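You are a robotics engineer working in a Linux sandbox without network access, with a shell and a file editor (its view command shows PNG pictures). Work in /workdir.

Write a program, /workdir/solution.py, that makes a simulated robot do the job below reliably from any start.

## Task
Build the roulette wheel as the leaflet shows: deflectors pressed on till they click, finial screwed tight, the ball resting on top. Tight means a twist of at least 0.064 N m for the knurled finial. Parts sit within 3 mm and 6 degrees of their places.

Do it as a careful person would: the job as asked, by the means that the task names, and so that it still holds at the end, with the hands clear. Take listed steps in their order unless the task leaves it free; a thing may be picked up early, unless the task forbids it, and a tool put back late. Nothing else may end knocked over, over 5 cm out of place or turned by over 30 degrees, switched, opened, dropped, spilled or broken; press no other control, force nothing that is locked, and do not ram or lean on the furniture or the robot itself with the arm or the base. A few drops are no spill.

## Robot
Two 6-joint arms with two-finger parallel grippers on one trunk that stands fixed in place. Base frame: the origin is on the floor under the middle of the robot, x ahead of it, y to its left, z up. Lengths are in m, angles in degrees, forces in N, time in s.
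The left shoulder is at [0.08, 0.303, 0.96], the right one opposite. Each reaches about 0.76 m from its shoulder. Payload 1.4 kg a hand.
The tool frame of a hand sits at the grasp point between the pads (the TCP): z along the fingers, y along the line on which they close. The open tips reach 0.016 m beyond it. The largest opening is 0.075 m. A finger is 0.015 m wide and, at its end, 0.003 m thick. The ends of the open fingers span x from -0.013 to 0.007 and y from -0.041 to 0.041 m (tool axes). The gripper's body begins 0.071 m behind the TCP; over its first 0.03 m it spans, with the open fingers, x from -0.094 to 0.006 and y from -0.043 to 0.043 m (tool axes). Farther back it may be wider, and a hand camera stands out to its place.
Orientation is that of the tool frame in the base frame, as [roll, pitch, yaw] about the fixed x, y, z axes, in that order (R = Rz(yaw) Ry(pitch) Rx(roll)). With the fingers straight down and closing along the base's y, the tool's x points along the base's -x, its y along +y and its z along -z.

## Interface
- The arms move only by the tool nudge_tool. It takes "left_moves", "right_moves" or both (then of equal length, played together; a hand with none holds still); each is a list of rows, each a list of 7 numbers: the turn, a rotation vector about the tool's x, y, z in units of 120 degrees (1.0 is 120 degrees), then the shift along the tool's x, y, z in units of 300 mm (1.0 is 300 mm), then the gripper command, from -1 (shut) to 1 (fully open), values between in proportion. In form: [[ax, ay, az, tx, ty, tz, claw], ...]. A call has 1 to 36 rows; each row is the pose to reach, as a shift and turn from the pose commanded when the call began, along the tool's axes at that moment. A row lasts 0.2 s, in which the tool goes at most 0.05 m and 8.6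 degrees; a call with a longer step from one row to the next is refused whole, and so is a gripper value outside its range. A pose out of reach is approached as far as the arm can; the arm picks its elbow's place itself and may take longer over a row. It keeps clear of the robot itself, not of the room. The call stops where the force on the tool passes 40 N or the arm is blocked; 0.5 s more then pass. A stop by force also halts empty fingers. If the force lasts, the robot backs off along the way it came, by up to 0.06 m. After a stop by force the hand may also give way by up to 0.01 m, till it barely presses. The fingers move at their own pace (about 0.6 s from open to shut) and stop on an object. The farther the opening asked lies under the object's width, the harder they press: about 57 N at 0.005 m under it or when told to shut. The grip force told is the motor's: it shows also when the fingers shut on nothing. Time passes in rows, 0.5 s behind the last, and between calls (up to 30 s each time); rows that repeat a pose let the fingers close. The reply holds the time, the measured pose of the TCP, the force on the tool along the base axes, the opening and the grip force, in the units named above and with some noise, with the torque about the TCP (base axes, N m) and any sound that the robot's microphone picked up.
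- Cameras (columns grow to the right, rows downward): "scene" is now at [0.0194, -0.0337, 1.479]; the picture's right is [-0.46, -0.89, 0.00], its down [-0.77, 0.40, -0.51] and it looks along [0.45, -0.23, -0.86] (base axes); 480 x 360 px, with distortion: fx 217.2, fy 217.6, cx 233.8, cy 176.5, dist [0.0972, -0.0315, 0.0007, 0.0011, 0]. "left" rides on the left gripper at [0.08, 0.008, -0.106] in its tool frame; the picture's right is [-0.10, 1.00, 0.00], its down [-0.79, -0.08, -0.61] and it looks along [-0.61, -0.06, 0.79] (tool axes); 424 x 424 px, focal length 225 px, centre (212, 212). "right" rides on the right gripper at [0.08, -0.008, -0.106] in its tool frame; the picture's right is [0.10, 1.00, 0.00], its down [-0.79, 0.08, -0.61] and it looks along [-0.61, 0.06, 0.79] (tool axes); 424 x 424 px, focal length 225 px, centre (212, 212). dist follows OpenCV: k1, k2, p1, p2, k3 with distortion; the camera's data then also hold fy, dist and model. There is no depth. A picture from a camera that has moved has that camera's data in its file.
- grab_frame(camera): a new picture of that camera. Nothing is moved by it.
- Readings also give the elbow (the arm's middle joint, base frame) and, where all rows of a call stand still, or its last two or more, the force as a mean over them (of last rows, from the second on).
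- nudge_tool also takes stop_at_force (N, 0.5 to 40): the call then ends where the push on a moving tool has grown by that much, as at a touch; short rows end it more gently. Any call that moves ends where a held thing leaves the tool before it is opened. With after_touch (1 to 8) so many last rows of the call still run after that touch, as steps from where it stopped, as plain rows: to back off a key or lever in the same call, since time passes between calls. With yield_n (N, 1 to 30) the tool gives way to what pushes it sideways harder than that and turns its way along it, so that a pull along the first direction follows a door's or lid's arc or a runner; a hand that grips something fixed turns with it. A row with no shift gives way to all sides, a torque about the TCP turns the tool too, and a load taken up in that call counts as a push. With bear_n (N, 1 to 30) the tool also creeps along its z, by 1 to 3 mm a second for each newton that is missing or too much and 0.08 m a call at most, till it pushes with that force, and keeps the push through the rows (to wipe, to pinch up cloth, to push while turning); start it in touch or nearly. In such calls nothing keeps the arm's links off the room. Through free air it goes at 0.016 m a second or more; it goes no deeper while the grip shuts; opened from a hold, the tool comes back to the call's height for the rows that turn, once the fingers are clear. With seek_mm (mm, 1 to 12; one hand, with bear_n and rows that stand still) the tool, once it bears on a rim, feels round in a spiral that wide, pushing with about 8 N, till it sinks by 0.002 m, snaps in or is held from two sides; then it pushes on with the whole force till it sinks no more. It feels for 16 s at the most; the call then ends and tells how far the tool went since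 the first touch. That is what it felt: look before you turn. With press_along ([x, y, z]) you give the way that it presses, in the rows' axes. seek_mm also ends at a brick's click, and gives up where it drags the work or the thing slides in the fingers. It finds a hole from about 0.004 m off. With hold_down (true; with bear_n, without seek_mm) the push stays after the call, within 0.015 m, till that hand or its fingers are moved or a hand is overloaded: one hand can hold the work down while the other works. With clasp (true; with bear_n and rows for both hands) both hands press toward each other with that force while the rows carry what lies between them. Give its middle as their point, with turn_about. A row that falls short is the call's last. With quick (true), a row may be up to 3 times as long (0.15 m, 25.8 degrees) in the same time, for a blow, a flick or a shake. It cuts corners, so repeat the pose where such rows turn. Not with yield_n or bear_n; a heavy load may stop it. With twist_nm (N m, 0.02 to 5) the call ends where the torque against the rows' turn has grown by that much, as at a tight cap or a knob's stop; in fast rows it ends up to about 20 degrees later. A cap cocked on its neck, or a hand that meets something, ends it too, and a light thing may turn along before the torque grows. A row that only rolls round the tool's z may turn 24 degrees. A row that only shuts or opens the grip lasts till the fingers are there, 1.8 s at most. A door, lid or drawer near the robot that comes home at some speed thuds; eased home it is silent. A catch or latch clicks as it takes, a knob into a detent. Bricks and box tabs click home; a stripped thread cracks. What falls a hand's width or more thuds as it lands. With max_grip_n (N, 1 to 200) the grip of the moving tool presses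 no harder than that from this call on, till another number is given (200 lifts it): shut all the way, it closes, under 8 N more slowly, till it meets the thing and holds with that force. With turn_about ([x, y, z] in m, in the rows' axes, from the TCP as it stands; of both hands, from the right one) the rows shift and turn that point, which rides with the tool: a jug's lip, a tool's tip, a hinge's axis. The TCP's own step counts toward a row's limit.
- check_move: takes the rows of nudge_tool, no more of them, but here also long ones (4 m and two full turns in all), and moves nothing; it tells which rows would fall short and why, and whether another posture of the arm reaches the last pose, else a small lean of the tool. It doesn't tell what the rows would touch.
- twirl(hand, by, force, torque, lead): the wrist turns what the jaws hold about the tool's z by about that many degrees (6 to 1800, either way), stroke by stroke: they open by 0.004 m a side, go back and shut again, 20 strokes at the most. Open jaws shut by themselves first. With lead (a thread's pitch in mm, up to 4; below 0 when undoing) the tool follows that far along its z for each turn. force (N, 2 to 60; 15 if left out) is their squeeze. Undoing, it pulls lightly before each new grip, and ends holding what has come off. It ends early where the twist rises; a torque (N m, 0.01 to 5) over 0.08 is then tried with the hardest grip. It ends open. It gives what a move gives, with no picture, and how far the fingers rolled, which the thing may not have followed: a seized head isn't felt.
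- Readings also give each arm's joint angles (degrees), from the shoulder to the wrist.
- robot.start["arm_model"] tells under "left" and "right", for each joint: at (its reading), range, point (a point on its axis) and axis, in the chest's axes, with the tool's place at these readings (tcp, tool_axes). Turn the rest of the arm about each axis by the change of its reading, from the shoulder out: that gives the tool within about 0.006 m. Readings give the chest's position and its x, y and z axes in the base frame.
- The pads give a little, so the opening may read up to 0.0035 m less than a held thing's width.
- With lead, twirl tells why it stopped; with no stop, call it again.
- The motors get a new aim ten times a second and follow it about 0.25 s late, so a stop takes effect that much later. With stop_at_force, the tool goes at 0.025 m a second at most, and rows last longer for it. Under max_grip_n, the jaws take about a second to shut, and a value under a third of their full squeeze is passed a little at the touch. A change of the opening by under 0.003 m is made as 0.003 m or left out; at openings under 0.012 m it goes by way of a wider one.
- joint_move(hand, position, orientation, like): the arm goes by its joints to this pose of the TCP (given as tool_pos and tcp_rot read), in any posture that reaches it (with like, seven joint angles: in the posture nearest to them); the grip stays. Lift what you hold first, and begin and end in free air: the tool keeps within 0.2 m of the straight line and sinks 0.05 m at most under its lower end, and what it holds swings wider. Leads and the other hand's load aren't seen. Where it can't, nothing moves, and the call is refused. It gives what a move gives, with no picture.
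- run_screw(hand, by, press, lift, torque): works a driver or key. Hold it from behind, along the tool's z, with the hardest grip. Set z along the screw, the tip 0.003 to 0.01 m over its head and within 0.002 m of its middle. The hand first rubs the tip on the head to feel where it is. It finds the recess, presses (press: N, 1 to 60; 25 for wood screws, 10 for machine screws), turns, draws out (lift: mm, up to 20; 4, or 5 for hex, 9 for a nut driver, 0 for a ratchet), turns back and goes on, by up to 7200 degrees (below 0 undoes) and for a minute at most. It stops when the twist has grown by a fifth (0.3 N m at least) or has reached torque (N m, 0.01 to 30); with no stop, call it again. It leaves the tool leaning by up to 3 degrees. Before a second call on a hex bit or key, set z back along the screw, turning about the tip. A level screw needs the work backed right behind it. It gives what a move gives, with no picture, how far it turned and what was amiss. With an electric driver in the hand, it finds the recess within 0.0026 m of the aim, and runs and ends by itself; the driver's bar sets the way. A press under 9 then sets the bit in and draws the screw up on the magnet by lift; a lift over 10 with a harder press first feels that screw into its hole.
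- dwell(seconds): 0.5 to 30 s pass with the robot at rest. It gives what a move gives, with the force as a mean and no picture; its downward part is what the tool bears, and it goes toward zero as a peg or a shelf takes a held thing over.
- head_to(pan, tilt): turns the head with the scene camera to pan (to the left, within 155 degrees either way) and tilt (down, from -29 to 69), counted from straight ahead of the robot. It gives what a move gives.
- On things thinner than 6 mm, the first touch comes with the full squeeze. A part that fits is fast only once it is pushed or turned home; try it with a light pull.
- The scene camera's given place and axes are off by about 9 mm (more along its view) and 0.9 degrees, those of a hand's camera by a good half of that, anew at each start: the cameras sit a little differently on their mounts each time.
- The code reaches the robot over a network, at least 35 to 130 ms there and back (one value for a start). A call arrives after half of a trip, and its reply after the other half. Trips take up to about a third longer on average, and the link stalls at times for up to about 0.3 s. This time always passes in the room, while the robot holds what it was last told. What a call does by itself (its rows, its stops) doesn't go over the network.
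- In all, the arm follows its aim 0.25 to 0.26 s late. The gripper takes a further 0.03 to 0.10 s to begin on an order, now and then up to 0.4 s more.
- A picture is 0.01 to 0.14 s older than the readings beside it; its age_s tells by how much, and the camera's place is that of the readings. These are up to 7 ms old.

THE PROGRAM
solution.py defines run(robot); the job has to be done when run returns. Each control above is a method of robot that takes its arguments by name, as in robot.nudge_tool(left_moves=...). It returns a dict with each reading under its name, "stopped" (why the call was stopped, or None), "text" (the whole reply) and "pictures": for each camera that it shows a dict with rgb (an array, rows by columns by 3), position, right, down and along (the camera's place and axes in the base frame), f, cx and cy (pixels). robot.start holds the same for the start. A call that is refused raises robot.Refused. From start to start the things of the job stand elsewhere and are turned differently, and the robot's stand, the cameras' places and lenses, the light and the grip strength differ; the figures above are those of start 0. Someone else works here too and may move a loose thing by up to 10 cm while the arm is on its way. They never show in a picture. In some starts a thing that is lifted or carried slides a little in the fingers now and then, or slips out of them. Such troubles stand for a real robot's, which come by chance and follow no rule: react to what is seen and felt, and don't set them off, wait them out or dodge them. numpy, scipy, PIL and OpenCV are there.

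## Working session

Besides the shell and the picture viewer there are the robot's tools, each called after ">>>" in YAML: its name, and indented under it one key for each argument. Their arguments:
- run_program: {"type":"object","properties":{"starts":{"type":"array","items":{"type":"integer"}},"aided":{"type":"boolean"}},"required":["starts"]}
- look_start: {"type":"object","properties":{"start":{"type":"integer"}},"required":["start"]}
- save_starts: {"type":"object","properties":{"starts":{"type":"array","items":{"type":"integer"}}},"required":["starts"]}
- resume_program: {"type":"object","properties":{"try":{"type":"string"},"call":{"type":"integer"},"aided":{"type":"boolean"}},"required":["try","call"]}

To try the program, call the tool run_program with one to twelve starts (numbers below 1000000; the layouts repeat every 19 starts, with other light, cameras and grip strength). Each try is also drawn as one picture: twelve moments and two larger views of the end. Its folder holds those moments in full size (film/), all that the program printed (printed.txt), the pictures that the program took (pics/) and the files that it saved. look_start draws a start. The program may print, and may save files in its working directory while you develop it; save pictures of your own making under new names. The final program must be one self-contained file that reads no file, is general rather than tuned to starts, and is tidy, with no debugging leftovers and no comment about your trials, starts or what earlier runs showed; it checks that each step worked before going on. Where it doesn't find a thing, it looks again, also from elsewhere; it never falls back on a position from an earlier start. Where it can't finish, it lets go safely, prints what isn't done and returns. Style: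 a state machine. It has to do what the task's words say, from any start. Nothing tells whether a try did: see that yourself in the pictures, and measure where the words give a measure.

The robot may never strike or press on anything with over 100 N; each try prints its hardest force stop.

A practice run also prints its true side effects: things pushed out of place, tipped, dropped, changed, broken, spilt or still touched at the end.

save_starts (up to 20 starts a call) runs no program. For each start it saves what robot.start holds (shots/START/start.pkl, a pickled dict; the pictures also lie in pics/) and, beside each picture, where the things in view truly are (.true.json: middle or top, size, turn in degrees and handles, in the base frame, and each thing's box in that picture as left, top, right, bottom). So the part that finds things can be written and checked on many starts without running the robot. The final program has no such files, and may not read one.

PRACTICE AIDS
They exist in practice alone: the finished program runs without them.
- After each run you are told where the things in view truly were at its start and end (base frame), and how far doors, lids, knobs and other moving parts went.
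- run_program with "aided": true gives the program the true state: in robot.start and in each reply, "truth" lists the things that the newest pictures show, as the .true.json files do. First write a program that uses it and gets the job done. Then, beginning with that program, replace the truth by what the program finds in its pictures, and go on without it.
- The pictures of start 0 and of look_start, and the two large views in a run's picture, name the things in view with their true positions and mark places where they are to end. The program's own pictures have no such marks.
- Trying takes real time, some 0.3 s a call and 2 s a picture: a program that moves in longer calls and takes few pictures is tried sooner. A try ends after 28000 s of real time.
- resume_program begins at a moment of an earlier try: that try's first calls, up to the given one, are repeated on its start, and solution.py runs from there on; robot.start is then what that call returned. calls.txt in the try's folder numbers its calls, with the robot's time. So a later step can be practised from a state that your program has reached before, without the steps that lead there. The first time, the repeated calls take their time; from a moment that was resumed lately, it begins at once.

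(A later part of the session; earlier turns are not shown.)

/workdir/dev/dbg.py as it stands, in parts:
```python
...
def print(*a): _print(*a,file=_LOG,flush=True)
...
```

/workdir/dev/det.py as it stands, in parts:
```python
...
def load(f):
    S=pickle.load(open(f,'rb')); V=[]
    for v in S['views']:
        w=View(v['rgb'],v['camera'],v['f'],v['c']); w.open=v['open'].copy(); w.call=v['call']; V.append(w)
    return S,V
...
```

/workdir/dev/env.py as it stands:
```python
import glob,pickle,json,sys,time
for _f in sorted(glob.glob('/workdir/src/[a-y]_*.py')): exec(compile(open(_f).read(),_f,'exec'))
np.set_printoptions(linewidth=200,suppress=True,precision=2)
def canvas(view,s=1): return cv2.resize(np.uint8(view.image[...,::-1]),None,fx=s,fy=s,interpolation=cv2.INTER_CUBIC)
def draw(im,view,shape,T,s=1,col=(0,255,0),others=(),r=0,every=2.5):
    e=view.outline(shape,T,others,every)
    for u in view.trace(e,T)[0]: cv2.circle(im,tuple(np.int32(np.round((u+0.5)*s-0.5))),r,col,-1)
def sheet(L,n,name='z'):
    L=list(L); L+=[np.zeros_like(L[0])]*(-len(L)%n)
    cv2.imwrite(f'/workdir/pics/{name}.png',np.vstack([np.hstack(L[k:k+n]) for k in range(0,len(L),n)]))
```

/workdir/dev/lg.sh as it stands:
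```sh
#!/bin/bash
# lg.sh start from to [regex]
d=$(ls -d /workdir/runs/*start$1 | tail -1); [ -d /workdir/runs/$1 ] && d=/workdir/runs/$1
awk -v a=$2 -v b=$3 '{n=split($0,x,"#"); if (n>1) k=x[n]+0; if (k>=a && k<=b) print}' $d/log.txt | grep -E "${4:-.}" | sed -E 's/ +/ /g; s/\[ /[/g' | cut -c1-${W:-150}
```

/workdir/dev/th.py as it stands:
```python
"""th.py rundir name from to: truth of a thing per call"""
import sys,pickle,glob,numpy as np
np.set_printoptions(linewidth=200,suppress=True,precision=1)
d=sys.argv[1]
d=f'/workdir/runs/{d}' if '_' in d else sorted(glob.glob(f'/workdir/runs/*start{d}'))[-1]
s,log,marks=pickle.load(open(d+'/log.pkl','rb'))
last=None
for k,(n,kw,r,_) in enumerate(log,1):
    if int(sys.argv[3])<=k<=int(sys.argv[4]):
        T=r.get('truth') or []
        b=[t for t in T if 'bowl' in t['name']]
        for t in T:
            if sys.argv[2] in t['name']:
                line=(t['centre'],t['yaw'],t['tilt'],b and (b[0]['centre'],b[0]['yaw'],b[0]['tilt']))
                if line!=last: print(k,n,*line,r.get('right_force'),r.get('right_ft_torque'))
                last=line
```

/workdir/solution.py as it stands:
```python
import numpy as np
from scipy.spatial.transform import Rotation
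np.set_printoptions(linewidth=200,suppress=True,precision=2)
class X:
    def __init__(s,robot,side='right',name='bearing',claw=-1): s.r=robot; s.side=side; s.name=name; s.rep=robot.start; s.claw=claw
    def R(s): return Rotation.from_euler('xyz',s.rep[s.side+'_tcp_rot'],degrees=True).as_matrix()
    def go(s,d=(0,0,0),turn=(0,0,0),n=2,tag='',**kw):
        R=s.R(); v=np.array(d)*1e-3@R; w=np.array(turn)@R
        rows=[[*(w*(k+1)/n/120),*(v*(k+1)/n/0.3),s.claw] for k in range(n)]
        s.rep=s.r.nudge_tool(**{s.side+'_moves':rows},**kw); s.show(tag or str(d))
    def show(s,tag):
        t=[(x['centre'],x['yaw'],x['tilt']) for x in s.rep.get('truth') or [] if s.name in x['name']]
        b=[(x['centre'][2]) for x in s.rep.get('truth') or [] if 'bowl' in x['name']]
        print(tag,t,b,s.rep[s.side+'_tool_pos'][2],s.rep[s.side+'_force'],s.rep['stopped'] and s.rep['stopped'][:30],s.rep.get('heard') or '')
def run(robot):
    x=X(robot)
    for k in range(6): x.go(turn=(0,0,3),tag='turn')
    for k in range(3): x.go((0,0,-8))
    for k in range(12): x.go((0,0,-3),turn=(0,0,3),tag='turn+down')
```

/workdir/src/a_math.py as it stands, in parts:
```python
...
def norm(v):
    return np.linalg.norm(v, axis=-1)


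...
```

```bash
cd /workdir && cat > dev/hd.py <<'E'
"""hd.py rundir from to : truth of the deflector nearest the hand, in the bowl's frame"""
import sys,pickle,glob,numpy as np
np.set_printoptions(linewidth=200,suppress=True,precision=1)
d=sys.argv[1]
d=f'/workdir/runs/{d}' if '_' in d else sorted(glob.glob(f'/workdir/runs/*start{d}'))[-1]
s,log,marks=pickle.load(open(d+'/log.pkl','rb')); side=sys.argv[4] if len(sys.argv)>4 else 'right'
for k,(n,kw,r,_) in enumerate(log,1):
    if int(sys.argv[2])<=k<=int(sys.argv[3]) and n!='grab_frame':
        T=r.get('truth') or []; p=np.array(r[side+'_tool_pos'])
        b=[t for t in T if 'bowl' in t['name']]; D=sorted([t for t in T if 'defl' in t['name']],key=lambda t:np.linalg.norm(t['centre']-p))
        print(k,p*1e3,r[side+'_force'],D and (D[0]['centre'],D[0]['yaw'],D[0]['tilt']),b and (b[0]['centre'],b[0]['yaw'],b[0]['tilt']),r[side+'_gripper_width'],r.get('heard') or '')
E
python3 dev/hd.py 15 258 292; python3 dev/hd.py 15 378 399
```

```text
258 [ 267.  -386.6  827.4] [0.0, -0.5, 0.7] ([0.27, -0.381, 0.808], 91.0, 1) ([0.375, -0.38, 0.797], -90.0, 0) 0.0114 
259 [ 268.2 -385.8  826.3] [1.2, 0.9, 0.1] ([0.271, -0.379, 0.807], 91.0, 1) ([0.375, -0.38, 0.797], -90.0, 0) 0.0114 
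261 [ 270.  -387.6  819. ] [0.2, 1.9, 0.4] ([0.273, -0.381, 0.8], 91.0, 0) ([0.375, -0.38, 0.797], -90.0, 0) 0.0114 
262 [ 269.1 -388.1  817.3] [0.1, 0.7, 0.1] ([0.272, -0.381, 0.798], 91.0, 0) ([0.375, -0.38, 0.797], -90.0, 0) 0.0114 
263 [ 270.2 -389.2  817.5] [-1.0, 0.2, -0.6] ([0.273, -0.382, 0.798], 91.0, 0) ([0.375, -0.38, 0.797], -90.0, 0) 0.0114 
264 [ 268.8 -389.9  814.1] [-1.8, 1.5, 10.8] ([0.272, -0.382, 0.796], 91.0, 1) ([0.375, -0.38, 0.797], -90.0, 0) 0.0114 
266 [ 269.7 -389.8  819.5] [0.2, 0.0, -1.0] ([0.272, -0.383, 0.8], 90.0, 0) ([0.375, -0.38, 0.797], -90.0, 0) 0.0114 
267 [ 270.4 -387.3  818.6] [1.4, -0.9, -1.2] ([0.273, -0.382, 0.799], 90.0, 1) ([0.375, -0.38, 0.797], -90.0, 0) 0.0114 
268 [ 268.3 -388.   815.4] [-0.6, 0.3, 0.4] ([0.271, -0.381, 0.796], 90.0, 0) ([0.375, -0.38, 0.797], -90.0, 0) 0.0114 
269 [ 269.9 -389.5  817.4] [0.8, -0.4, 0.0] ([0.273, -0.382, 0.798], 90.0, 1) ([0.375, -0.38, 0.797], -90.0, 0) 0.0114 
270 [ 270.5 -387.   817.3] [-0.2, 0.2, 0.0] ([0.273, -0.381, 0.798], 90.0, 0) ([0.375, -0.38, 0.797], -90.0, 0) 0.0114 
271 [ 267.7 -386.2  809.7] [-1.4, 1.2, 6.5] ([0.271, -0.38, 0.791], 90.0, 1) ([0.375, -0.38, 0.797], -90.0, 0) 0.0114 
273 [ 267.1 -386.   809. ] [1.6, -1.2, 7.8] ([0.271, -0.38, 0.79], 90.0, 0) ([0.375, -0.38, 0.797], -90.0, 0) 0.0114 
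274 [ 265.5 -385.9  807.7] [0.3, -1.6, 11.5] ([0.271, -0.38, 0.79], 90.0, 0) ([0.375, -0.38, 0.797], -90.0, 0) 0.0114 
275 [ 262.5 -385.3  805.9] [0.3, -1.5, 19.0] ([0.271, -0.38, 0.79], 90.0, 0) ([0.375, -0.38, 0.797], -90.0, 0) 0.0114 
276 [ 267.1 -386.9  816.8] [4.6, 0.2, -8.1] ([0.271, -0.379, 0.796], 90.0, 1) ([0.375, -0.38, 0.799], -90.0, 2) 0.0114 
277 [ 268.  -385.4  812.9] [1.5, -1.6, -5.3] ([0.27, -0.379, 0.793], 90.0, 1) ([0.374, -0.38, 0.798], -90.0, 1) 0.0114 
278 [ 268.1 -386.9  815.6] [0.7, 1.3, -7.4] ([0.271, -0.38, 0.795], 90.0, 1) ([0.375, -0.38, 0.799], -90.0, 2) 0.0114 
279 [ 268.4 -387.3  816.5] [1.6, -0.4, -6.5] ([0.271, -0.38, 0.796], 90.0, 1) ([0.375, -0.38, 0.799], -90.0, 2) 0.0114 
280 [ 268.6 -387.5  816.5] [-0.4, 1.0, -6.1] ([0.271, -0.38, 0.796], 90.0, 1) ([0.375, -0.38, 0.799], -90.0, 2) 0.0114 
281 [ 269.  -387.2  818. ] [1.6, -0.3, -6.9] ([0.271, -0.38, 0.797], 90.0, 1) ([0.375, -0.38, 0.8], -90.0, 2) 0.0114 
282 [ 268.8 -387.2  817.1] [0.8, 1.0, -3.3] ([0.271, -0.38, 0.797], 90.0, 2) ([0.375, -0.38, 0.8], -90.0, 2) 0.0114 
283 [ 269.  -386.8  816.7] [0.1, 0.6, -4.9] ([0.271, -0.38, 0.797], 90.0, 2) ([0.375, -0.38, 0.799], -90.0, 2) 0.0114 
284 [ 267.  -387.   809.3] [-1.7, 1.2, -0.7] ([0.269, -0.38, 0.79], 90.0, 1) ([0.373, -0.38, 0.797], -90.0, 0) 0.0114 
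286 [ 265.6 -387.1  809.6] [1.4, 0.0, 3.9] ([0.269, -0.38, 0.79], 90.0, 0) ([0.373, -0.38, 0.797], -90.0, 0) 0.0114 
287 [ 264.5 -386.7  808.5] [-0.3, -0.2, 8.8] ([0.269, -0.38, 0.79], 90.0, 0) ([0.373, -0.38, 0.797], -90.0, 0) 0.0114 
288 [ 262.2 -388.   807.8] [1.9, 0.0, 15.1] ([0.269, -0.38, 0.79], 90.0, 0) ([0.373, -0.38, 0.797], -90.0, 0) 0.0114 
289 [ 268.  -389.6  820.5] [2.3, 1.1, -7.7] ([0.271, -0.382, 0.799], 90.0, 2) ([0.375, -0.381, 0.801], -90.0, 3) 0.0114 
290 [ 268.1 -388.2  816.6] [0.1, -0.2, -5.2] ([0.27, -0.382, 0.797], 90.0, 2) ([0.374, -0.381, 0.799], -90.0, 2) 0.0114 
291 [ 268.4 -387.9  817.1] [-1.1, 1.1, -4.4] ([0.27, -0.382, 0.797], 90.0, 2) ([0.374, -0.381, 0.8], -90.0, 2) 0.0114 
292 [ 268.4 -387.7  817.5] [-0.2, -1.2, -4.9] ([0.27, -0.382, 0.797], 90.0, 2) ([0.374, -0.381, 0.8], -90.0, 2) 0.0114 
378 [ 267.7 -385.5  810.9] [-2.7, -0.5, 12.6] ([0.271, -0.381, 0.79], 91.0, 0) ([0.375, -0.381, 0.797], -90.0, 0) 0.0114 
379 [ 267.2 -385.4  810. ] [-3.4, -2.9, 19.1] ([0.271, -0.381, 0.79], 90.0, 0) ([0.375, -0.381, 0.797], -90.0, 0) 0.0114 
380 [ 271.9 -386.   820.7] [-2.8, 0.1, -5.1] ([0.273, -0.381, 0.798], 90.0, 1) ([0.377, -0.38, 0.8], -90.0, 2) 0.0114 
381 [ 271.5 -389.2  818.4] [-4.1, 1.7, -2.6] ([0.273, -0.383, 0.796], 91.0, 2) ([0.377, -0.381, 0.799], -89.0, 2) 0.0114 
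382 [ 271.4 -389.7  818.1] [-3.1, 0.8, -4.1] ([0.273, -0.383, 0.795], 91.0, 1) ([0.377, -0.381, 0.799], -89.0, 2) 0.0114 
383 [ 271.3 -390.2  818.5] [-1.4, 1.1, -3.7] ([0.273, -0.383, 0.795], 91.0, 2) ([0.377, -0.381, 0.799], -89.0, 2) 0.0114 
384 [ 271.9 -389.6  818.1] [-3.2, 0.3, -4.2] ([0.273, -0.383, 0.796], 91.0, 1) ([0.377, -0.382, 0.799], -89.0, 2) 0.0114 
385 [ 272.1 -389.4  818.3] [-4.1, 1.5, -3.8] ([0.273, -0.384, 0.796], 91.0, 1) ([0.377, -0.382, 0.799], -89.0, 2) 0.0114 
386 [ 272.  -392.   818.9] [-2.6, 2.4, -4.3] ([0.273, -0.384, 0.796], 91.0, 1) ([0.377, -0.382, 0.799], -89.0, 2) 0.0114 
387 [ 271.8 -392.2  818.9] [-0.2, 0.7, -4.4] ([0.273, -0.385, 0.796], 91.0, 1) ([0.377, -0.382, 0.799], -89.0, 2) 0.0114 
388 [ 269.7 -392.5  811.8] [-3.4, 1.7, 2.0] ([0.272, -0.385, 0.79], 91.0, 1) ([0.376, -0.382, 0.797], -89.0, 0) 0.0114 
390 [ 268.9 -392.4  812.1] [0.6, 1.0, 9.3] ([0.272, -0.385, 0.79], 91.0, 0) ([0.376, -0.382, 0.797], -89.0, 0) 0.0114 
391 [ 268.5 -391.6  811.3] [-2.1, 0.7, 13.2] ([0.272, -0.385, 0.79], 91.0, 0) ([0.376, -0.382, 0.797], -89.0, 0) 0.0114 
392 [ 267.8 -391.5  810.3] [-2.0, -0.7, 18.3] ([0.272, -0.385, 0.79], 91.0, 0) ([0.376, -0.382, 0.797], -89.0, 0) 0.0114 
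393 [ 272.1 -393.5  820.7] [-0.5, 1.7, -6.1] ([0.274, -0.386, 0.797], 91.0, 1) ([0.378, -0.383, 0.8], -88.0, 2) 0.0114 
394 [ 301.8 -408.2  917.1] [-0.3, -0.2, -0.5] ([0.284, -0.391, 0.79], 92.0, 0) ([0.388, -0.387, 0.797], -88.0, 0) 0.0 
396 [ 349.4 -426.5  966.1] [1.6, -0.7, 0.9] ([0.284, -0.391, 0.79], 92.0, 0) ([0.388, -0.387, 0.797], -88.0, 0) 0.0 
397 [ 460.2 -173.3  837.1] [-1.5, -0.8, 0.5] ([0.384, -0.283, 0.79], -88.0, 0) ([0.388, -0.387, 0.797], -88.0, 0) 0.0 
398 [ 453.4 -173.1  807.1] [0.3, 0.8, 0.9] ([0.384, -0.283, 0.79], -88.0, 0) ([0.388, -0.387, 0.797], -88.0, 0) 0.0 
399 [ 456.2 -176.7  920.1] [0.5, 0.2, -0.3] ([0.384, -0.283, 0.79], -88.0, 0) ([0.388, -0.387, 0.797], -88.0, 0) 0.0 
```

```bash
cd /workdir && python3 - <<'E'
import pickle
s,log,m=pickle.load(open('/workdir/runs/037_start15/log.pkl','rb'))
for k in (236,271,272,273):
    n,kw,r,_=log[k-1]
    print(k,n,[x for x in r if x not in('truth',)][-8:], [l for l in r['text'].split('\n') if not l.startswith(('left','right','chest','head '))])
E
W=170 dev/lg.sh 11 60 95 'down|STATE|carry|gripped|held|settled|SET' | head -30;  python3 dev/th.py 11 cone 68 94
```

```text
236 nudge_tool ['right_gripper_force', 'right_joint angles', 'right_elbow', "right joints allow a turn about the tool's z of", 'chest position', 'chest axes', 'head pan, tilt', 'heard'] ['clock: 388.6', 'heard: snap']
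271 nudge_tool ['right_gripper_width', 'right_gripper_force', 'right_joint angles', 'right_elbow', "right joints allow a turn about the tool's z of", 'chest position', 'chest axes', 'head pan, tilt'] ['clock: 431.6']
272 grab_frame ['stopped', 'text', 'taken', 'pictures'] ['taken']
273 nudge_tool ['right_gripper_width', 'right_gripper_force', 'right_joint angles', 'right_elbow', "right joints allow a turn about the tool's z of", 'chest position', 'chest axes', 'head pan, tilt'] ['clock: 433.4']
STATE CHOOSE 13 134.70 cpu 30 #68
carry cone 0.98 right 5.00 table [0.36 -0.12 0.73] #68
STATE INSPECT 13 134.70 cpu 44 #68
STATE CHOOSE 13 151.20 cpu 44 #70
carry cone 0.98 right 5.00 table [0.36 -0.12 0.73] #70
STATE PICK 13 151.20 cpu 57 #70
settled [0.17 -0.27 0.31 0.04 -0.11 -0.16] #74
settled [0.24 -0.1 -0.03 -0.15 -0.05 0.19] #76
settled [-0.46 -0.01 -0.28 -0.05 -0.03 0.15] #78
gripped 34.00 59.40 [-1.11 -0.82 -0.95 0.04 -0.27 -0.09] #80
STATE SET_DOWN 13 175.40 cpu 58 #81
held 1.16 203 [-0.25 -0.15 0.04 -0.03 0.17 0.03] #82
down [0.23 -0.05 10.78 0.23 -0.43 -0.02] [-2.1 -0.7 10.1] #85
SET_DOWN: the cone did not get down to the table
STATE RECOVER 13 180.60 cpu 58 #85
STATE CHOOSE 13 184.40 cpu 58 #86
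carry cone 0.94 right 5.00 table [0.4 -0.07 0.73] #86
STATE SET_DOWN 13 184.40 cpu 58 #86
held 1.09 203 [-0.23 -0.19 0.05 -0.06 0.15 0.07] #87
down [-0.95 0.23 1.31 -0.12 0.29 0.17] [0.3 -0.5 3.2] #91
STATE CHOOSE 13 195.40 cpu 59 #94
STATE SEARCH 13 195.40 cpu 59 #94
68 grab_frame [0.386, -0.095, 0.756] -162.0 8 ([0.375, -0.33, 0.797], -90.0, 0) None None
80 nudge_tool [0.386, -0.095, 0.756] -163.0 8 ([0.375, -0.33, 0.797], -90.0, 0) [0.2, -0.3, 0.7] [0.0, -0.01, -0.01]
81 nudge_tool [0.386, -0.095, 0.793] -163.0 8 ([0.375, -0.33, 0.797], -90.0, 0) [2.0, 1.5, -0.9] [-0.01, 0.02, 0.03]
83 nudge_tool [0.359, -0.121, 0.785] -163.0 1 ([0.375, -0.33, 0.797], -90.0, 0) [0.9, 1.9, -1.3] [-0.01, 0.01, -0.04]
84 nudge_tool [0.361, -0.121, 0.761] -163.0 1 ([0.375, -0.33, 0.797], -90.0, 0) [0.1, 0.6, 0.5] [0.0, 0.05, -0.01]
85 nudge_tool [0.361, -0.121, 0.759] -163.0 1 ([0.375, -0.33, 0.797], -90.0, 0) [-2.1, -0.7, 10.1] [-0.08, -0.06, 0.03]
86 nudge_tool [0.361, -0.121, 0.888] -163.0 1 ([0.375, -0.33, 0.797], -90.0, 0) [3.9, 2.2, 0.9] [-0.01, 0.05, 0.0]
87 grab_frame [0.361, -0.121, 0.889] -163.0 1 ([0.375, -0.33, 0.797], -90.0, 0) None None
88 nudge_tool [0.405, -0.078, 0.819] -161.0 1 ([0.375, -0.33, 0.797], -90.0, 0) [-2.9, -2.7, 0.2] [0.0, -0.03, -0.01]
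89 nudge_tool [0.407, -0.076, 0.79] -161.0 1 ([0.375, -0.33, 0.797], -90.0, 0) [0.7, 0.0, 0.8] [-0.01, 0.03, 0.02]
90 nudge_tool [0.405, -0.075, 0.761] -160.0 1 ([0.375, -0.33, 0.797], -90.0, 0) [-0.9, -1.3, 0.1] [0.02, 0.01, 0.0]
91 nudge_tool [0.405, -0.076, 0.75] -160.0 0 ([0.375, -0.33, 0.797], -90.0, 0) [0.3, -0.5, 3.2] [0.08, 0.08, 0.02]
93 nudge_tool [0.405, -0.076, 0.749] -160.0 0 ([0.375, -0.33, 0.797], -90.0, 0) [-0.5, -0.7, 0.9] [0.01, 0.0, 0.04]
```

```bash
cd /workdir && W=170 dev/lg.sh 5 14 243 'scan|try|close|found|STATE S|No close' | cut -c1-120 | head -90; cat dev/t3.py | head -30; cat dev/det.py | head -40
```

```text
STATE SURVEY 13 21.50 cpu 2 #14
scan right [0.48 -0.12 0.74] 677 #16
scan right [0.5 -0.56 0.74] 499 #18
scan right [0.3 -0.56 0.74] 367 #20
scan right [0.3 -0.14 0.74] 241 #23
scan right [0.34 -0.8 0.74] 160 #25
scan right [0.34 0.12 0.74] 73 #27
scan right [0.22 -0.4 0.74] 50 #29
scan right [0.54 -0.36 0.74] 45 #31
scan right [0.22 -0.28 0.74] 34 #33
scan right [0.52 -0.42 0.74] 31 #35
scan right [0.52 -0.28 0.74] 27 #37
scan right [0.3 -0.02 0.74] 20 #39
try wheel [0.5 -0.67 0.75] 0.06 [True] #39
close 0.75 #41
found wheel [0.5 -0.67 0.75] 0.04 #41
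try cone [0.42 -0.03 0.75] 0.01 [True, True] #41
found cone [0.42 -0.03 0.75] 0.01 #41
try turret [0.33 -0.12 0.75] 0.02 [True, True] #41
found turret [0.33 -0.12 0.75] 0.02 #41
try finial [0.56 0. 0.75] 0.00 [True] #41
close 1.07 #43
found finial [0.57 0. 0.75] 0.00 #43
try bearing [0.26 -0.61 0.74] 0.01 [True] #43
close 1.11 #47
found bearing [0.26 -0.61 0.74] 0.00 #47
try collar [0.44 -0.16 0.74] 0.01 [True, True] #47
found collar [0.44 -0.16 0.74] 0.01 #47
try ball [0.33 -0.52 0.75] 0.00 [False] #47
close 1.51 #49
found ball [0.33 -0.52 0.75] 0.00 #49
try spacer [0.32 -0.61 0.74] 0.00 [True] #49
close 1.24 #51
found spacer [0.32 -0.61 0.74] 0.00 #51
try cross [0.45 0.1 0.74] 0.03 [True, True, True] #51
found cross [0.45 0.1 0.74] 0.03 #51
try deflector [0.56 -0.13 0.74] 0.01 [True, True] #51
found deflector [0.56 -0.13 0.74] 0.01 #51
try deflector [0.56 -0.19 0.74] 0.01 [True, True, True] #51
found deflector [0.56 -0.19 0.74] 0.01 #51
try deflector [0.57 -0.09 0.74] 0.00 [True, False, False] #51
close 0.47 #55
found deflector [0.57 -0.09 0.74] 0.01 #55
try deflector [0.19 -0.8 0.74] 0.00 [False] #55
close 0.10 #57
try deflector [0.23 -0.34 0.74] 0.00 [False] #57
close 0.10 #59
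STATE SEARCH 10 254.90 cpu 39 #153
STATE SURVEY 10 254.90 cpu 39 #153
scan right [0.52 -0.16 0.74] 573 #155
scan right [0.5 -0.5 0.74] 496 #157
scan right [0.3 -0.14 0.74] 352 #159
scan right [0.3 -0.52 0.74] 219 #162
scan right [0.46 -0.8 0.74] 159 #164
scan right [0.36 -0.58 0.74] 135 #166
scan right [0.4 0.12 0.74] 86 #168
scan right [0.22 -0.32 0.74] 68 #170
scan right [0.54 -0.36 0.74] 61 #172
scan right [0.34 -0.06 0.74] 47 #174
scan right [0.52 -0.42 0.74] 47 #176
scan right [0.52 -0.28 0.74] 47 #178
try deflector [0.29 -0.66 0.74] 0.00 [False] #178
close 0.09 #180
STATE SEARCH 10 311.70 cpu 50 #180
STATE SURVEY 10 311.70 cpu 50 #180
scan right [0.52 -0.16 0.74] 575 #182
scan right [0.5 -0.5 0.74] 501 #184
scan right [0.3 -0.14 0.74] 358 #186
scan right [0.3 -0.52 0.74] 227 #189
scan right [0.46 -0.8 0.74] 167 #191
scan right [0.4 0.12 0.74] 118 #193
scan right [0.38 -0.54 0.74] 100 #195
scan right [0.22 -0.36 0.74] 89 #197
scan right [0.54 -0.36 0.74] 74 #199
scan right [0.34 -0.06 0.74] 56 #201
scan right [0.52 -0.42 0.74] 55 #203
scan right [0.24 -0.44 0.74] 50 #205
scan right [0.52 -0.28 0.74] 50 #207
scan right [0.44 -0.48 0.74] 50 #209
scan right [0.22 -0.24 0.74] 45 #211
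try deflector [0.35 -0.63 0.74] 0.00 [False, False, False] #211
close 0.21 #213
STATE SEARCH 10 383.90 cpu 63 #213
STATE SURVEY 10 383.90 cpu 63 #213
scan right [0.54 -0.16 0.74] 575 #215
scan right [0.5 -0.5 0.74] 499 #217
scan right [0.3 -0.14 0.74] 354 #219
scan right [0.3 -0.52 0.74] 225 #222
scan right [0.44 -0.8 0.74] 166 #224
scan right [0.4 0.12 0.74] 110 #226
exec(open('/workdir/dev/det.py').read().split("if __name__")[0])
L=[]
def tile(v,kind,g,text):
    c=apply(g.pose,kind.shape.centre[None])[0]; u=v.project(c); h=1.8*v.focal*kind.shape.reach/norm(v.eye-c); S=200; sc=S/2/h
    A=np.array([[-sc,0,S/2+sc*u[0]],[0,-sc,S/2+sc*u[1]]])
    im=cv2.warpAffine(np.uint8(255*(v.image[...,::-1]/255)**0.8),A,(S,S),flags=cv2.INTER_CUBIC)
    for w in v.trace(v.outline(kind.shape,g.pose),g.pose)[0]@A[:,:2].T+A[:,2]: cv2.circle(im,tuple(np.int32(np.round(w))),1,(255,0,0),-1)
    cv2.putText(im,text+f' {c[0]:.2f},{c[1]:.2f}',(2,12),0,0.42,(0,255,255)); return im
for a in sys.argv[1:]:
    r,name=a.split(':'); S,V=load(f'/workdir/dev/sets/{r}.pkl'); kind=KINDS[name]
    G=[(v,spot_part(v,kind,p)) for v in V for p in likely_places(v,kind,3)]; G.sort(key=lambda g:-g[1].score)
    G=[(v,g,label(S,apply(g.pose,kind.shape.centre[None])[0])[0]) for v,g in G]
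    row=[tile(v,kind,g,f'{l[:3]} {g.score:.2f}') for v,g,l in [g for g in G if g[2]==name][:4]+[g for g in G if g[2] not in(name,'cone','wheel')][:4]]
    L+=row+[np.zeros_like(row[0])]*(8-len(row))
sheet(L,8)
"""det.py 'glob' kinds: best true / false sightings in the survey sets"""
exec(open('/workdir/dev/env.py').read())
import os
def load(f):
    S=pickle.load(open(f,'rb')); V=[]
    for v in S['views']:
        w=View(v['rgb'],v['camera'],v['f'],v['c']); w.open=v['open'].copy(); w.call=v['call']; V.append(w)
    return S,V
def label(S,c):
    t=min((t for t in S['truth'] if t['name'].split()[-1] not in ('stand','bowl','leaflet')),key=lambda t:norm((t['centre']-c)[:2])); n=t['name'].split()[-1]
    return ({'handle':'cross'}.get(n,n),t['tilt']) if norm((t['centre']-c)[:2])<0.025 else ('-',0)
if __name__=='__main__':
  L=[]
  for f in sorted(glob.glob(f'/workdir/dev/sets/{sys.argv[1]}.pkl')):
    S,V=load(f); out=[]
    for kind in KINDS.values():
        if kind.name not in sys.argv[2].split(',')+['wheel','cone']: continue
        G=[(v,spot_part(v,kind,p)) for v in V for p in likely_places(v,kind,8 if kind.paint is jagged else 3)]
        G=[(v,g,apply(g.pose,kind.shape.centre[None])[0]) for v,g in G]; G.sort(key=lambda g:-g[1].score)
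        G=[(v,g,c,*label(S,c)) for v,g,c in G]
        good=[g for g in G if g[3]==kind.name]; bad=[g for g in G if g[3]!=kind.name]
        if kind.name in sys.argv[2]: out.append(f"{kind.name[:4]} "+' '.join(f"{g[1].score:.2f}o{overlap(g[0],kind,g[1].pose):.2f}"+(f"t{tilt_of(g[1].pose)/DEG:.0f}/{g[4]}" if g[4] or tilt_of(g[1].pose)>.06 else '') for g in good[:2])+' | '+' '.join(f"{g[3][:3]}{g[1].score:.2f}o{overlap(g[0],kind,g[1].pose):.2f}t{tilt_of(g[1].pose)/DEG:.0f}" for g in bad[:2]))
        if good and kind.name in('wheel','cone'):
            for v in V: v.cover_shape(kind.shape,good[0][1].pose,6)
    print(os.path.basename(f)[:-4].ljust(12),' || '.join(out),flush=True)
```

```bash
cd /workdir && cat dev/env.py dev/mkset.py dev/ov.py | head -80; python3 - <<'E'
import pickle
s,log,m=pickle.load(open('/workdir/runs/037_start5/log.pkl','rb'))
for k in (16,27,43,55,155,168):
    n,kw,r,_=log[k-1]
    print(k,[(t['centre'],t.get('box')) for t in r.get('truth') or [] if 'defl' in t['name'] or 'leaf' in t['name']])
E
```

```text
import glob,pickle,json,sys,time
for _f in sorted(glob.glob('/workdir/src/[a-y]_*.py')): exec(compile(open(_f).read(),_f,'exec'))
np.set_printoptions(linewidth=200,suppress=True,precision=2)
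def canvas(view,s=1): return cv2.resize(np.uint8(view.image[...,::-1]),None,fx=s,fy=s,interpolation=cv2.INTER_CUBIC)
def draw(im,view,shape,T,s=1,col=(0,255,0),others=(),r=0,every=2.5):
    e=view.outline(shape,T,others,every)
    for u in view.trace(e,T)[0]: cv2.circle(im,tuple(np.int32(np.round((u+0.5)*s-0.5))),r,col,-1)
def sheet(L,n,name='z'):
    L=list(L); L+=[np.zeros_like(L[0])]*(-len(L)%n)
    cv2.imwrite(f'/workdir/pics/{name}.png',np.vstack([np.hstack(L[k:k+n]) for k in range(0,len(L),n)]))
"""mkset.py glob...: survey views (with calibrated cameras) and truth in my frame -> /workdir/dev/sets/run.pkl"""
exec(open('/workdir/dev/rp.py').read().split("if __name__")[0])
import numpy as np
os.makedirs('/workdir/dev/sets',exist_ok=True)
for d in [d for g in sys.argv[1:] for d in sorted(glob.glob('/workdir/runs/'+g))]:
    name=os.path.basename(d)
    if not os.path.exists(d+'/log.pkl') or os.path.exists(f'/workdir/dev/sets/{name}.pkl'): continue
    start,log,_=pickle.load(open(d+'/log.pkl','rb'))
    src=open(d+'/solution.py').read(); src=src[:src.index('import pickle, time')]+open('/workdir/dev/dbg.py').read()
    os.makedirs('/tmp/rp/s',exist_ok=True); os.chdir('/tmp/rp/s'); ns={'__name__':'__main__'}; exec(compile(src,'sol','exec'),ns)
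    scan=ns['Bench'].scan; out={}
    def sc(self,*a):
        out['views']=scan(self,*a); out['B']=self; raise Stop()
    ns['Bench'].scan=sc
    try: ns['run'](Fake(start,log,10**9))
    except Stop: pass
    if 'views' not in out: print(name,'failed'); continue
    B=out['B']; V=[]; truth={}
    for v in out['views']:
        v.without_hand(); V.append(dict(rgb=np.uint8(v.image),camera=v.camera,f=v.focal,c=v.centre,open=v.open,call=v.call))
    for n,kw,r,_ in log[:V[-1]['call']]:
        for t in r.get('truth') or []: truth[(t['name'],tuple(np.round(t['centre'],2)) if 'defl' in t['name'] else 0)]=t
    bw=truth[('roulette bowl',0)]; off=(B.bowl.pose[:3,3]-bw['centre'])*[1,1,0]
    pickle.dump(dict(views=V,truth=[dict(t,centre=np.array(t['centre'])+off) for t in truth.values()],bowl=B.bowl.pose,leaflet=B.leaflet.pose),open(f'/workdir/dev/sets/{name}.pkl','wb'))
    print(name,len(V),off.round(3),flush=True)
"""ov.py run size call[:name][@] ... : overlay sheet; red prior, green found; size>0 zooms on the thing (half width px)"""
exec(open('/workdir/dev/env.py').read())
import os
r=sys.argv[1]; d=sorted(glob.glob(f'/workdir/runs/*_start{r}'))[-1] if r.isdigit() else f'/workdir/runs/{r}'
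start,log,marks=pickle.load(open(d+'/log.pkl','rb'))
if os.path.exists(d+'/marks.pkl'): marks=pickle.load(open(d+'/marks.pkl','rb'))
half=int(sys.argv[2]); L=[]; S=400
for a in sys.argv[3:]:
    bare=a.endswith('@'); a=a.rstrip('@'); n,_,name=a.partition(':'); n=int(n)
    while log[n-1][0]!='grab_frame': n-=1
    p=list(log[n-1][2]['pictures'].values())[0]; M=[m for m in marks or [] if m[0]==n and name in m[1]]
    c=np.array([212.,212]); h=212
    if half:
        h=half; c=np.array([218.,180])
        if M:
            v=View(p['rgb'],M[0][2],p['f'],(p['cx']-.5,p['cy']-.5)); sh=BOWL if M[0][1]=='bowl' else KINDS[M[0][1]].shape
            if M[0][1]!='bowl': c=v.project(apply(M[0][4],sh.centre[None]))[0]
    s=S/2/h; A=np.array([[-s,0,S/2+s*c[0]],[0,-s,S/2+s*c[1]]])
    im=cv2.warpAffine(np.uint8(255*(p['rgb'][...,::-1]/255)**0.8),A,(S,S),flags=cv2.INTER_CUBIC)
    for m in [] if bare else M:
        v=View(p['rgb'],m[2],p['f'],(p['cx']-.5,p['cy']-.5)); sh=BOWL if m[1]=='bowl' else KINDS[m[1]].shape
        for T,col in ((m[3],(0,0,255)),(m[4],(0,255,0))):
            for u in v.trace(v.outline(sh,T),T)[0]@A[:,:2].T+A[:,2]: cv2.circle(im,tuple(np.int32(np.round(u))),1 if s>2 else 0,col,-1)
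    cv2.putText(im,f'{n} '+' '.join(f'{m[1][:4]}{m[5]:.2f}' for m in M),(3,15),0,0.5,(0,255,255)); L.append(im)
sheet(L,min(4,len(L)))
16 [([0.564, -0.089, 0.74], None), ([0.558, -0.189, 0.74], None), ([0.617, -0.031, 0.74], None), ([0.558, -0.128, 0.74], None), ([0.706, -0.302, 0.868], None)]
27 [([0.564, -0.089, 0.74], None), ([0.617, -0.031, 0.74], None)]
43 [([0.564, -0.089, 0.74], None), ([0.617, -0.031, 0.74], None), ([0.706, -0.302, 0.868], None)]
55 [([0.564, -0.089, 0.74], None), ([0.558, -0.189, 0.74], None), ([0.617, -0.031, 0.74], None), ([0.558, -0.128, 0.74], None), ([0.706, -0.302, 0.868], None)]
155 [([0.269, -0.343, 0.79], None), ([0.617, -0.031, 0.74], None), ([0.706, -0.302, 0.868], None)]
168 [([0.269, -0.343, 0.79], None), ([0.617, -0.031, 0.74], None)]
```

```bash
cd /workdir && python3 dev/ov.py 5 0 16@ 43@ 55@ 155@
```

```text
(no output)
```

View /workdir/pics/z.png

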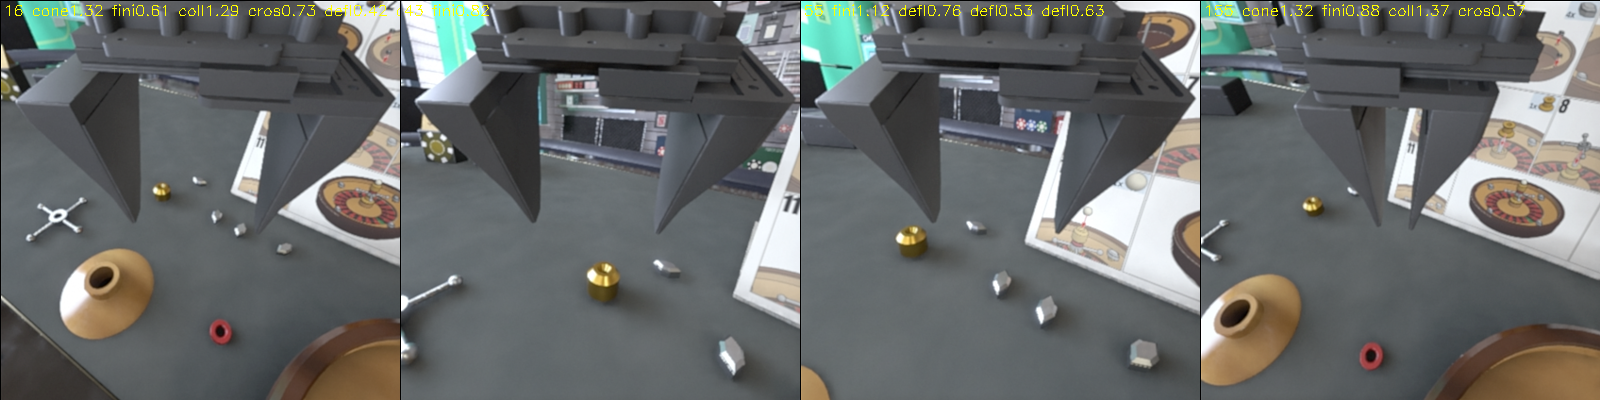

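```bash
cd /workdir && for d in runs/02[0-9]* runs/03[0-7]*; do [ -f $d/log.txt ] && awk -v d=$(basename $d) '/^carry/{n=$2} /^STATE/{if(s!="")print d,n0,s; s=""} n!="deflector" && n!="ball" && /^(lower|dab|wriggle)/{gsub(/[][]/," "); n0=n; if($1=="dab") s=s" d("$3","$4","$5")"; else s=s" "substr($1,1,1) int($2)">"int($5)"/"int($8)}' $d/log.txt; done | cut -c1-200 | head -90
```

```text
031_start16 spacer  l107>107/1 l87>85/0 l65>64/1 l44>43/0 l25>33/6 l25>33/6
031_start16 bearing  l95>94/0 l74>73/0 l53>53/0 l33>33/0 l13>21/6 l13>21/6
031_start16 wheel  l85>86/-1 l66>66/0 l46>45/0 l25>25/-1 l5>3/0 l-4>-1/5
031_start16 cone  l15>23/4 l29>28/-1 l15>15/0 l-4>0/4
031_start16 turret  l47>46/0 l26>25/0 l5>4/0 l-4>-2/2
031_start16 cross  l22>24/0 l4>6/0 l-4>5/7
031_start16 collar  l12>12/1 l-4>5/7
031_start16 finial  l3>4/0
031_start4 spacer  l107>107/0 l87>86/0 l66>67/1 l47>47/0 l27>31/4
031_start4 bearing  l95>95/0 l75>77/0 l57>58/0 l38>39/0 l19>21/1 l13>20/5
031_start4 wheel  l85>84/-1 l64>65/-1 l45>46/-1 l26>26/-1 l6>7/-1 l-4>-1/1
031_start4 cone  l15>15/0 l-4>0/3
031_start4 turret  l47>46/0 l26>26/0 l6>7/0 l-4>-1/2
031_start4 cross  l22>22/-1 l2>2/0 l-4>0/2
031_start4 collar  l12>13/0 l-4>0/3
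031_start4 finial  l3>8/3
032_start3 spacer  l107>106/0 l86>86/0 l66>66/0 l46>45/0 l31>33/3
032_start3 bearing  l95>93/0 l73>72/0 l52>51/0 l31>30/0 l19>20/2
032_start3 wheel  l85>84/-1 l64>64/-1 l44>44/-1 l24>24/-1 l4>3/-1 l-4>0/3
032_start3 cone  l15>16/1 l-3>0/2
032_start3 turret  l47>46/0 l26>40/10 l3>3/0 l-4>-3/1
032_start3 cross  l22>23/0 l3>4/0 l-4>-2/2
032_start3 collar  l11>10/0 l-4>-1/2
032_start3 finial  l3>8/3 l16>15/-1 l3>8/5 l16>15/-1 l3>4/0
036_start0 spacer  d(-1.93,0.67,106.95) l86>102/11 l62>62/0 l42>42/1 l31>32/2
036_start0 bearing  d(-2.13,0.5,95.25) l75>83/4 l61>80/8 l59>79/10
036_start11 spacer  d(-2.44,0.18,107.82) l87>87/0 l67>67/1 l47>48/0 l31>31/0
036_start11 bearing  d(-2.11,1.29,95.82) l75>76/0 l56>56/0 l36>37/0 l19>20/2
036_start14 spacer  d(-2.16,0.48,107.05) l87>85/0 l65>65/0 l45>44/0 l31>31/0
036_start14 bearing  d(-0.84,0.2,99.4) l79>78/0 l58>59/0 l39>39/0 l19>20/2
036_start14 wheel  d(-1.97,0.31,87.39) l67>68/-1 l48>48/-1 l28>28/-1 l8>9/0 l-4>0/1
036_start14 cone  d(0.7,-0.54,28.22) l29>25/2 d(1.48,0.74,24.98) l29>25/-1 d(-1.12,-0.22,17.69) l-2>0/3
036_start14 turret  d(-0.74,1.27,50.41) l30>31/0 l11>13/0 l-4>-1/2
036_start14 cross  d(-0.28,1.18,24.11) l4>17/6
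036_start14 collar  d(0.07,-0.59,13.66) l-4>6/12
036_start14 finial  d(0.09,0.04,9.72) l16>18/0 d(0.04,-0.02,5.88)
036_start15 spacer  d(-1.97,0.24,108.19) l88>86/0 l66>67/0 l47>47/0 l31>32/1
036_start15 bearing  d(-3.16,0.75,94.4) l74>74/0 l54>54/0 l34>34/0 l19>21/2
036_start15 wheel  d(-1.02,-0.64,86.4) l66>66/-1 l46>45/0 l25>25/0 l5>5/0 l-4>-1/4
036_start15 cone  d(-0.87,0.55,16.31) l-3>0/3
036_start15 turret  d(-0.63,0.36,47.7) l27>40/11 l4>4/-1 l-4>-2/1
036_start15 cross  d(-0.78,-0.14,23.21) l3>15/9
036_start15 collar  d(0.18,-0.16,13.75) l-4>4/6 l-4>4/5
036_start5 spacer  d(-1.43,-0.03,109.84) l89>92/0 l72>76/0 l54>59/0 l37>42/1 l31>37/0
036_start5 bearing  d(-2.78,0.08,98.75) l78>81/0 l61>64/0 l44>49/0 l26>32/0 l19>26/0
036_start5 wheel  d(-1.7,0.03,87.51) l67>81/1 l47>50/-1 l30>35/0 l13>19/-1 l-2>6/-1 l-4>3/-1
036_start5 cone  d(-0.57,0.38,19.68) l0>1/0
036_start5 turret  d(-1.77,-0.11,48.84) l28>30/0 l10>13/0 l-4>0/0
036_start5 cross  d(-1.55,1.05,24.88) l4>6/0 l-4>1/5
036_start5 collar  d(-1.82,-0.33,14.) l-4>0/2
036_start5 finial  d(0.,0.27,9.53) l16>16/0 d(1.59,0.3,9.32) l16>16/-1 d(1.68,-0.1,5.89)
036_start8 spacer  d(-1.03,0.7,111.27) l91>93/0 l73>74/0 l54>56/0 l36>37/0
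037_start0 spacer  d(-1.57,0.48,109.54) w98>103/3 l108>108/0 w98>97/0 l85>86/0 l74>75/0 l63>63/0 l51>52/0 l40>41/0 l31>33/0
037_start0 bearing  d(-2.28,-1.21,97.33) w86>88/1 l76>87/7 w79>87/5 l92>88/-4 l76>87/3 w79>87/3 l92>88/-4 l76>87/5 w79>87/5 l92>87/-4 l75>86/4 w78>86/4 l91>87/-3 l75>86/4 w78>86/3 l91>87/-3 l75>86/3 w
037_start1 spacer  d(-3.35,0.43,107.98) w98>97/0 l85>86/0 l74>76/1 l64>65/0 l53>53/0 l41>42/0 l31>31/2
037_start1 bearing  d(-2.23,0.67,96.63) w86>88/2 l76>87/7 w79>85/4 l90>86/-5 l74>85/4 w77>84/3 l89>85/-5 l73>85/7 w77>84/4 l89>85/-5 l73>84/6 w76>84/5 l89>85/-5 l73>80/4 w72>80/4 l68>80/8 w72>80/4 l85
037_start11 spacer  d(-1.33,-0.47,109.18) w98>97/0 l85>86/0 l74>75/0 l63>63/0 l51>51/1 l39>39/0 l31>33/3
037_start8 spacer  d(-1.47,0.36,110.11) w98>98/1 l86>88/0 l76>77/0 l65>66/0 l54>55/0 l43>45/0 l33>34/0
037_start8 bearing  d(-1.39,0.45,97.63) w86>89/2 l77>88/6 w80>87/4 l92>88/-5 l76>87/4 w79>87/3 l92>88/-4 l76>87/5 w79>87/4 l92>87/-5 l75>86/4 w78>84/2 l72>84/5 w76>84/3 l89>84/-4 l72>83/7 w75>83/4 l88
```

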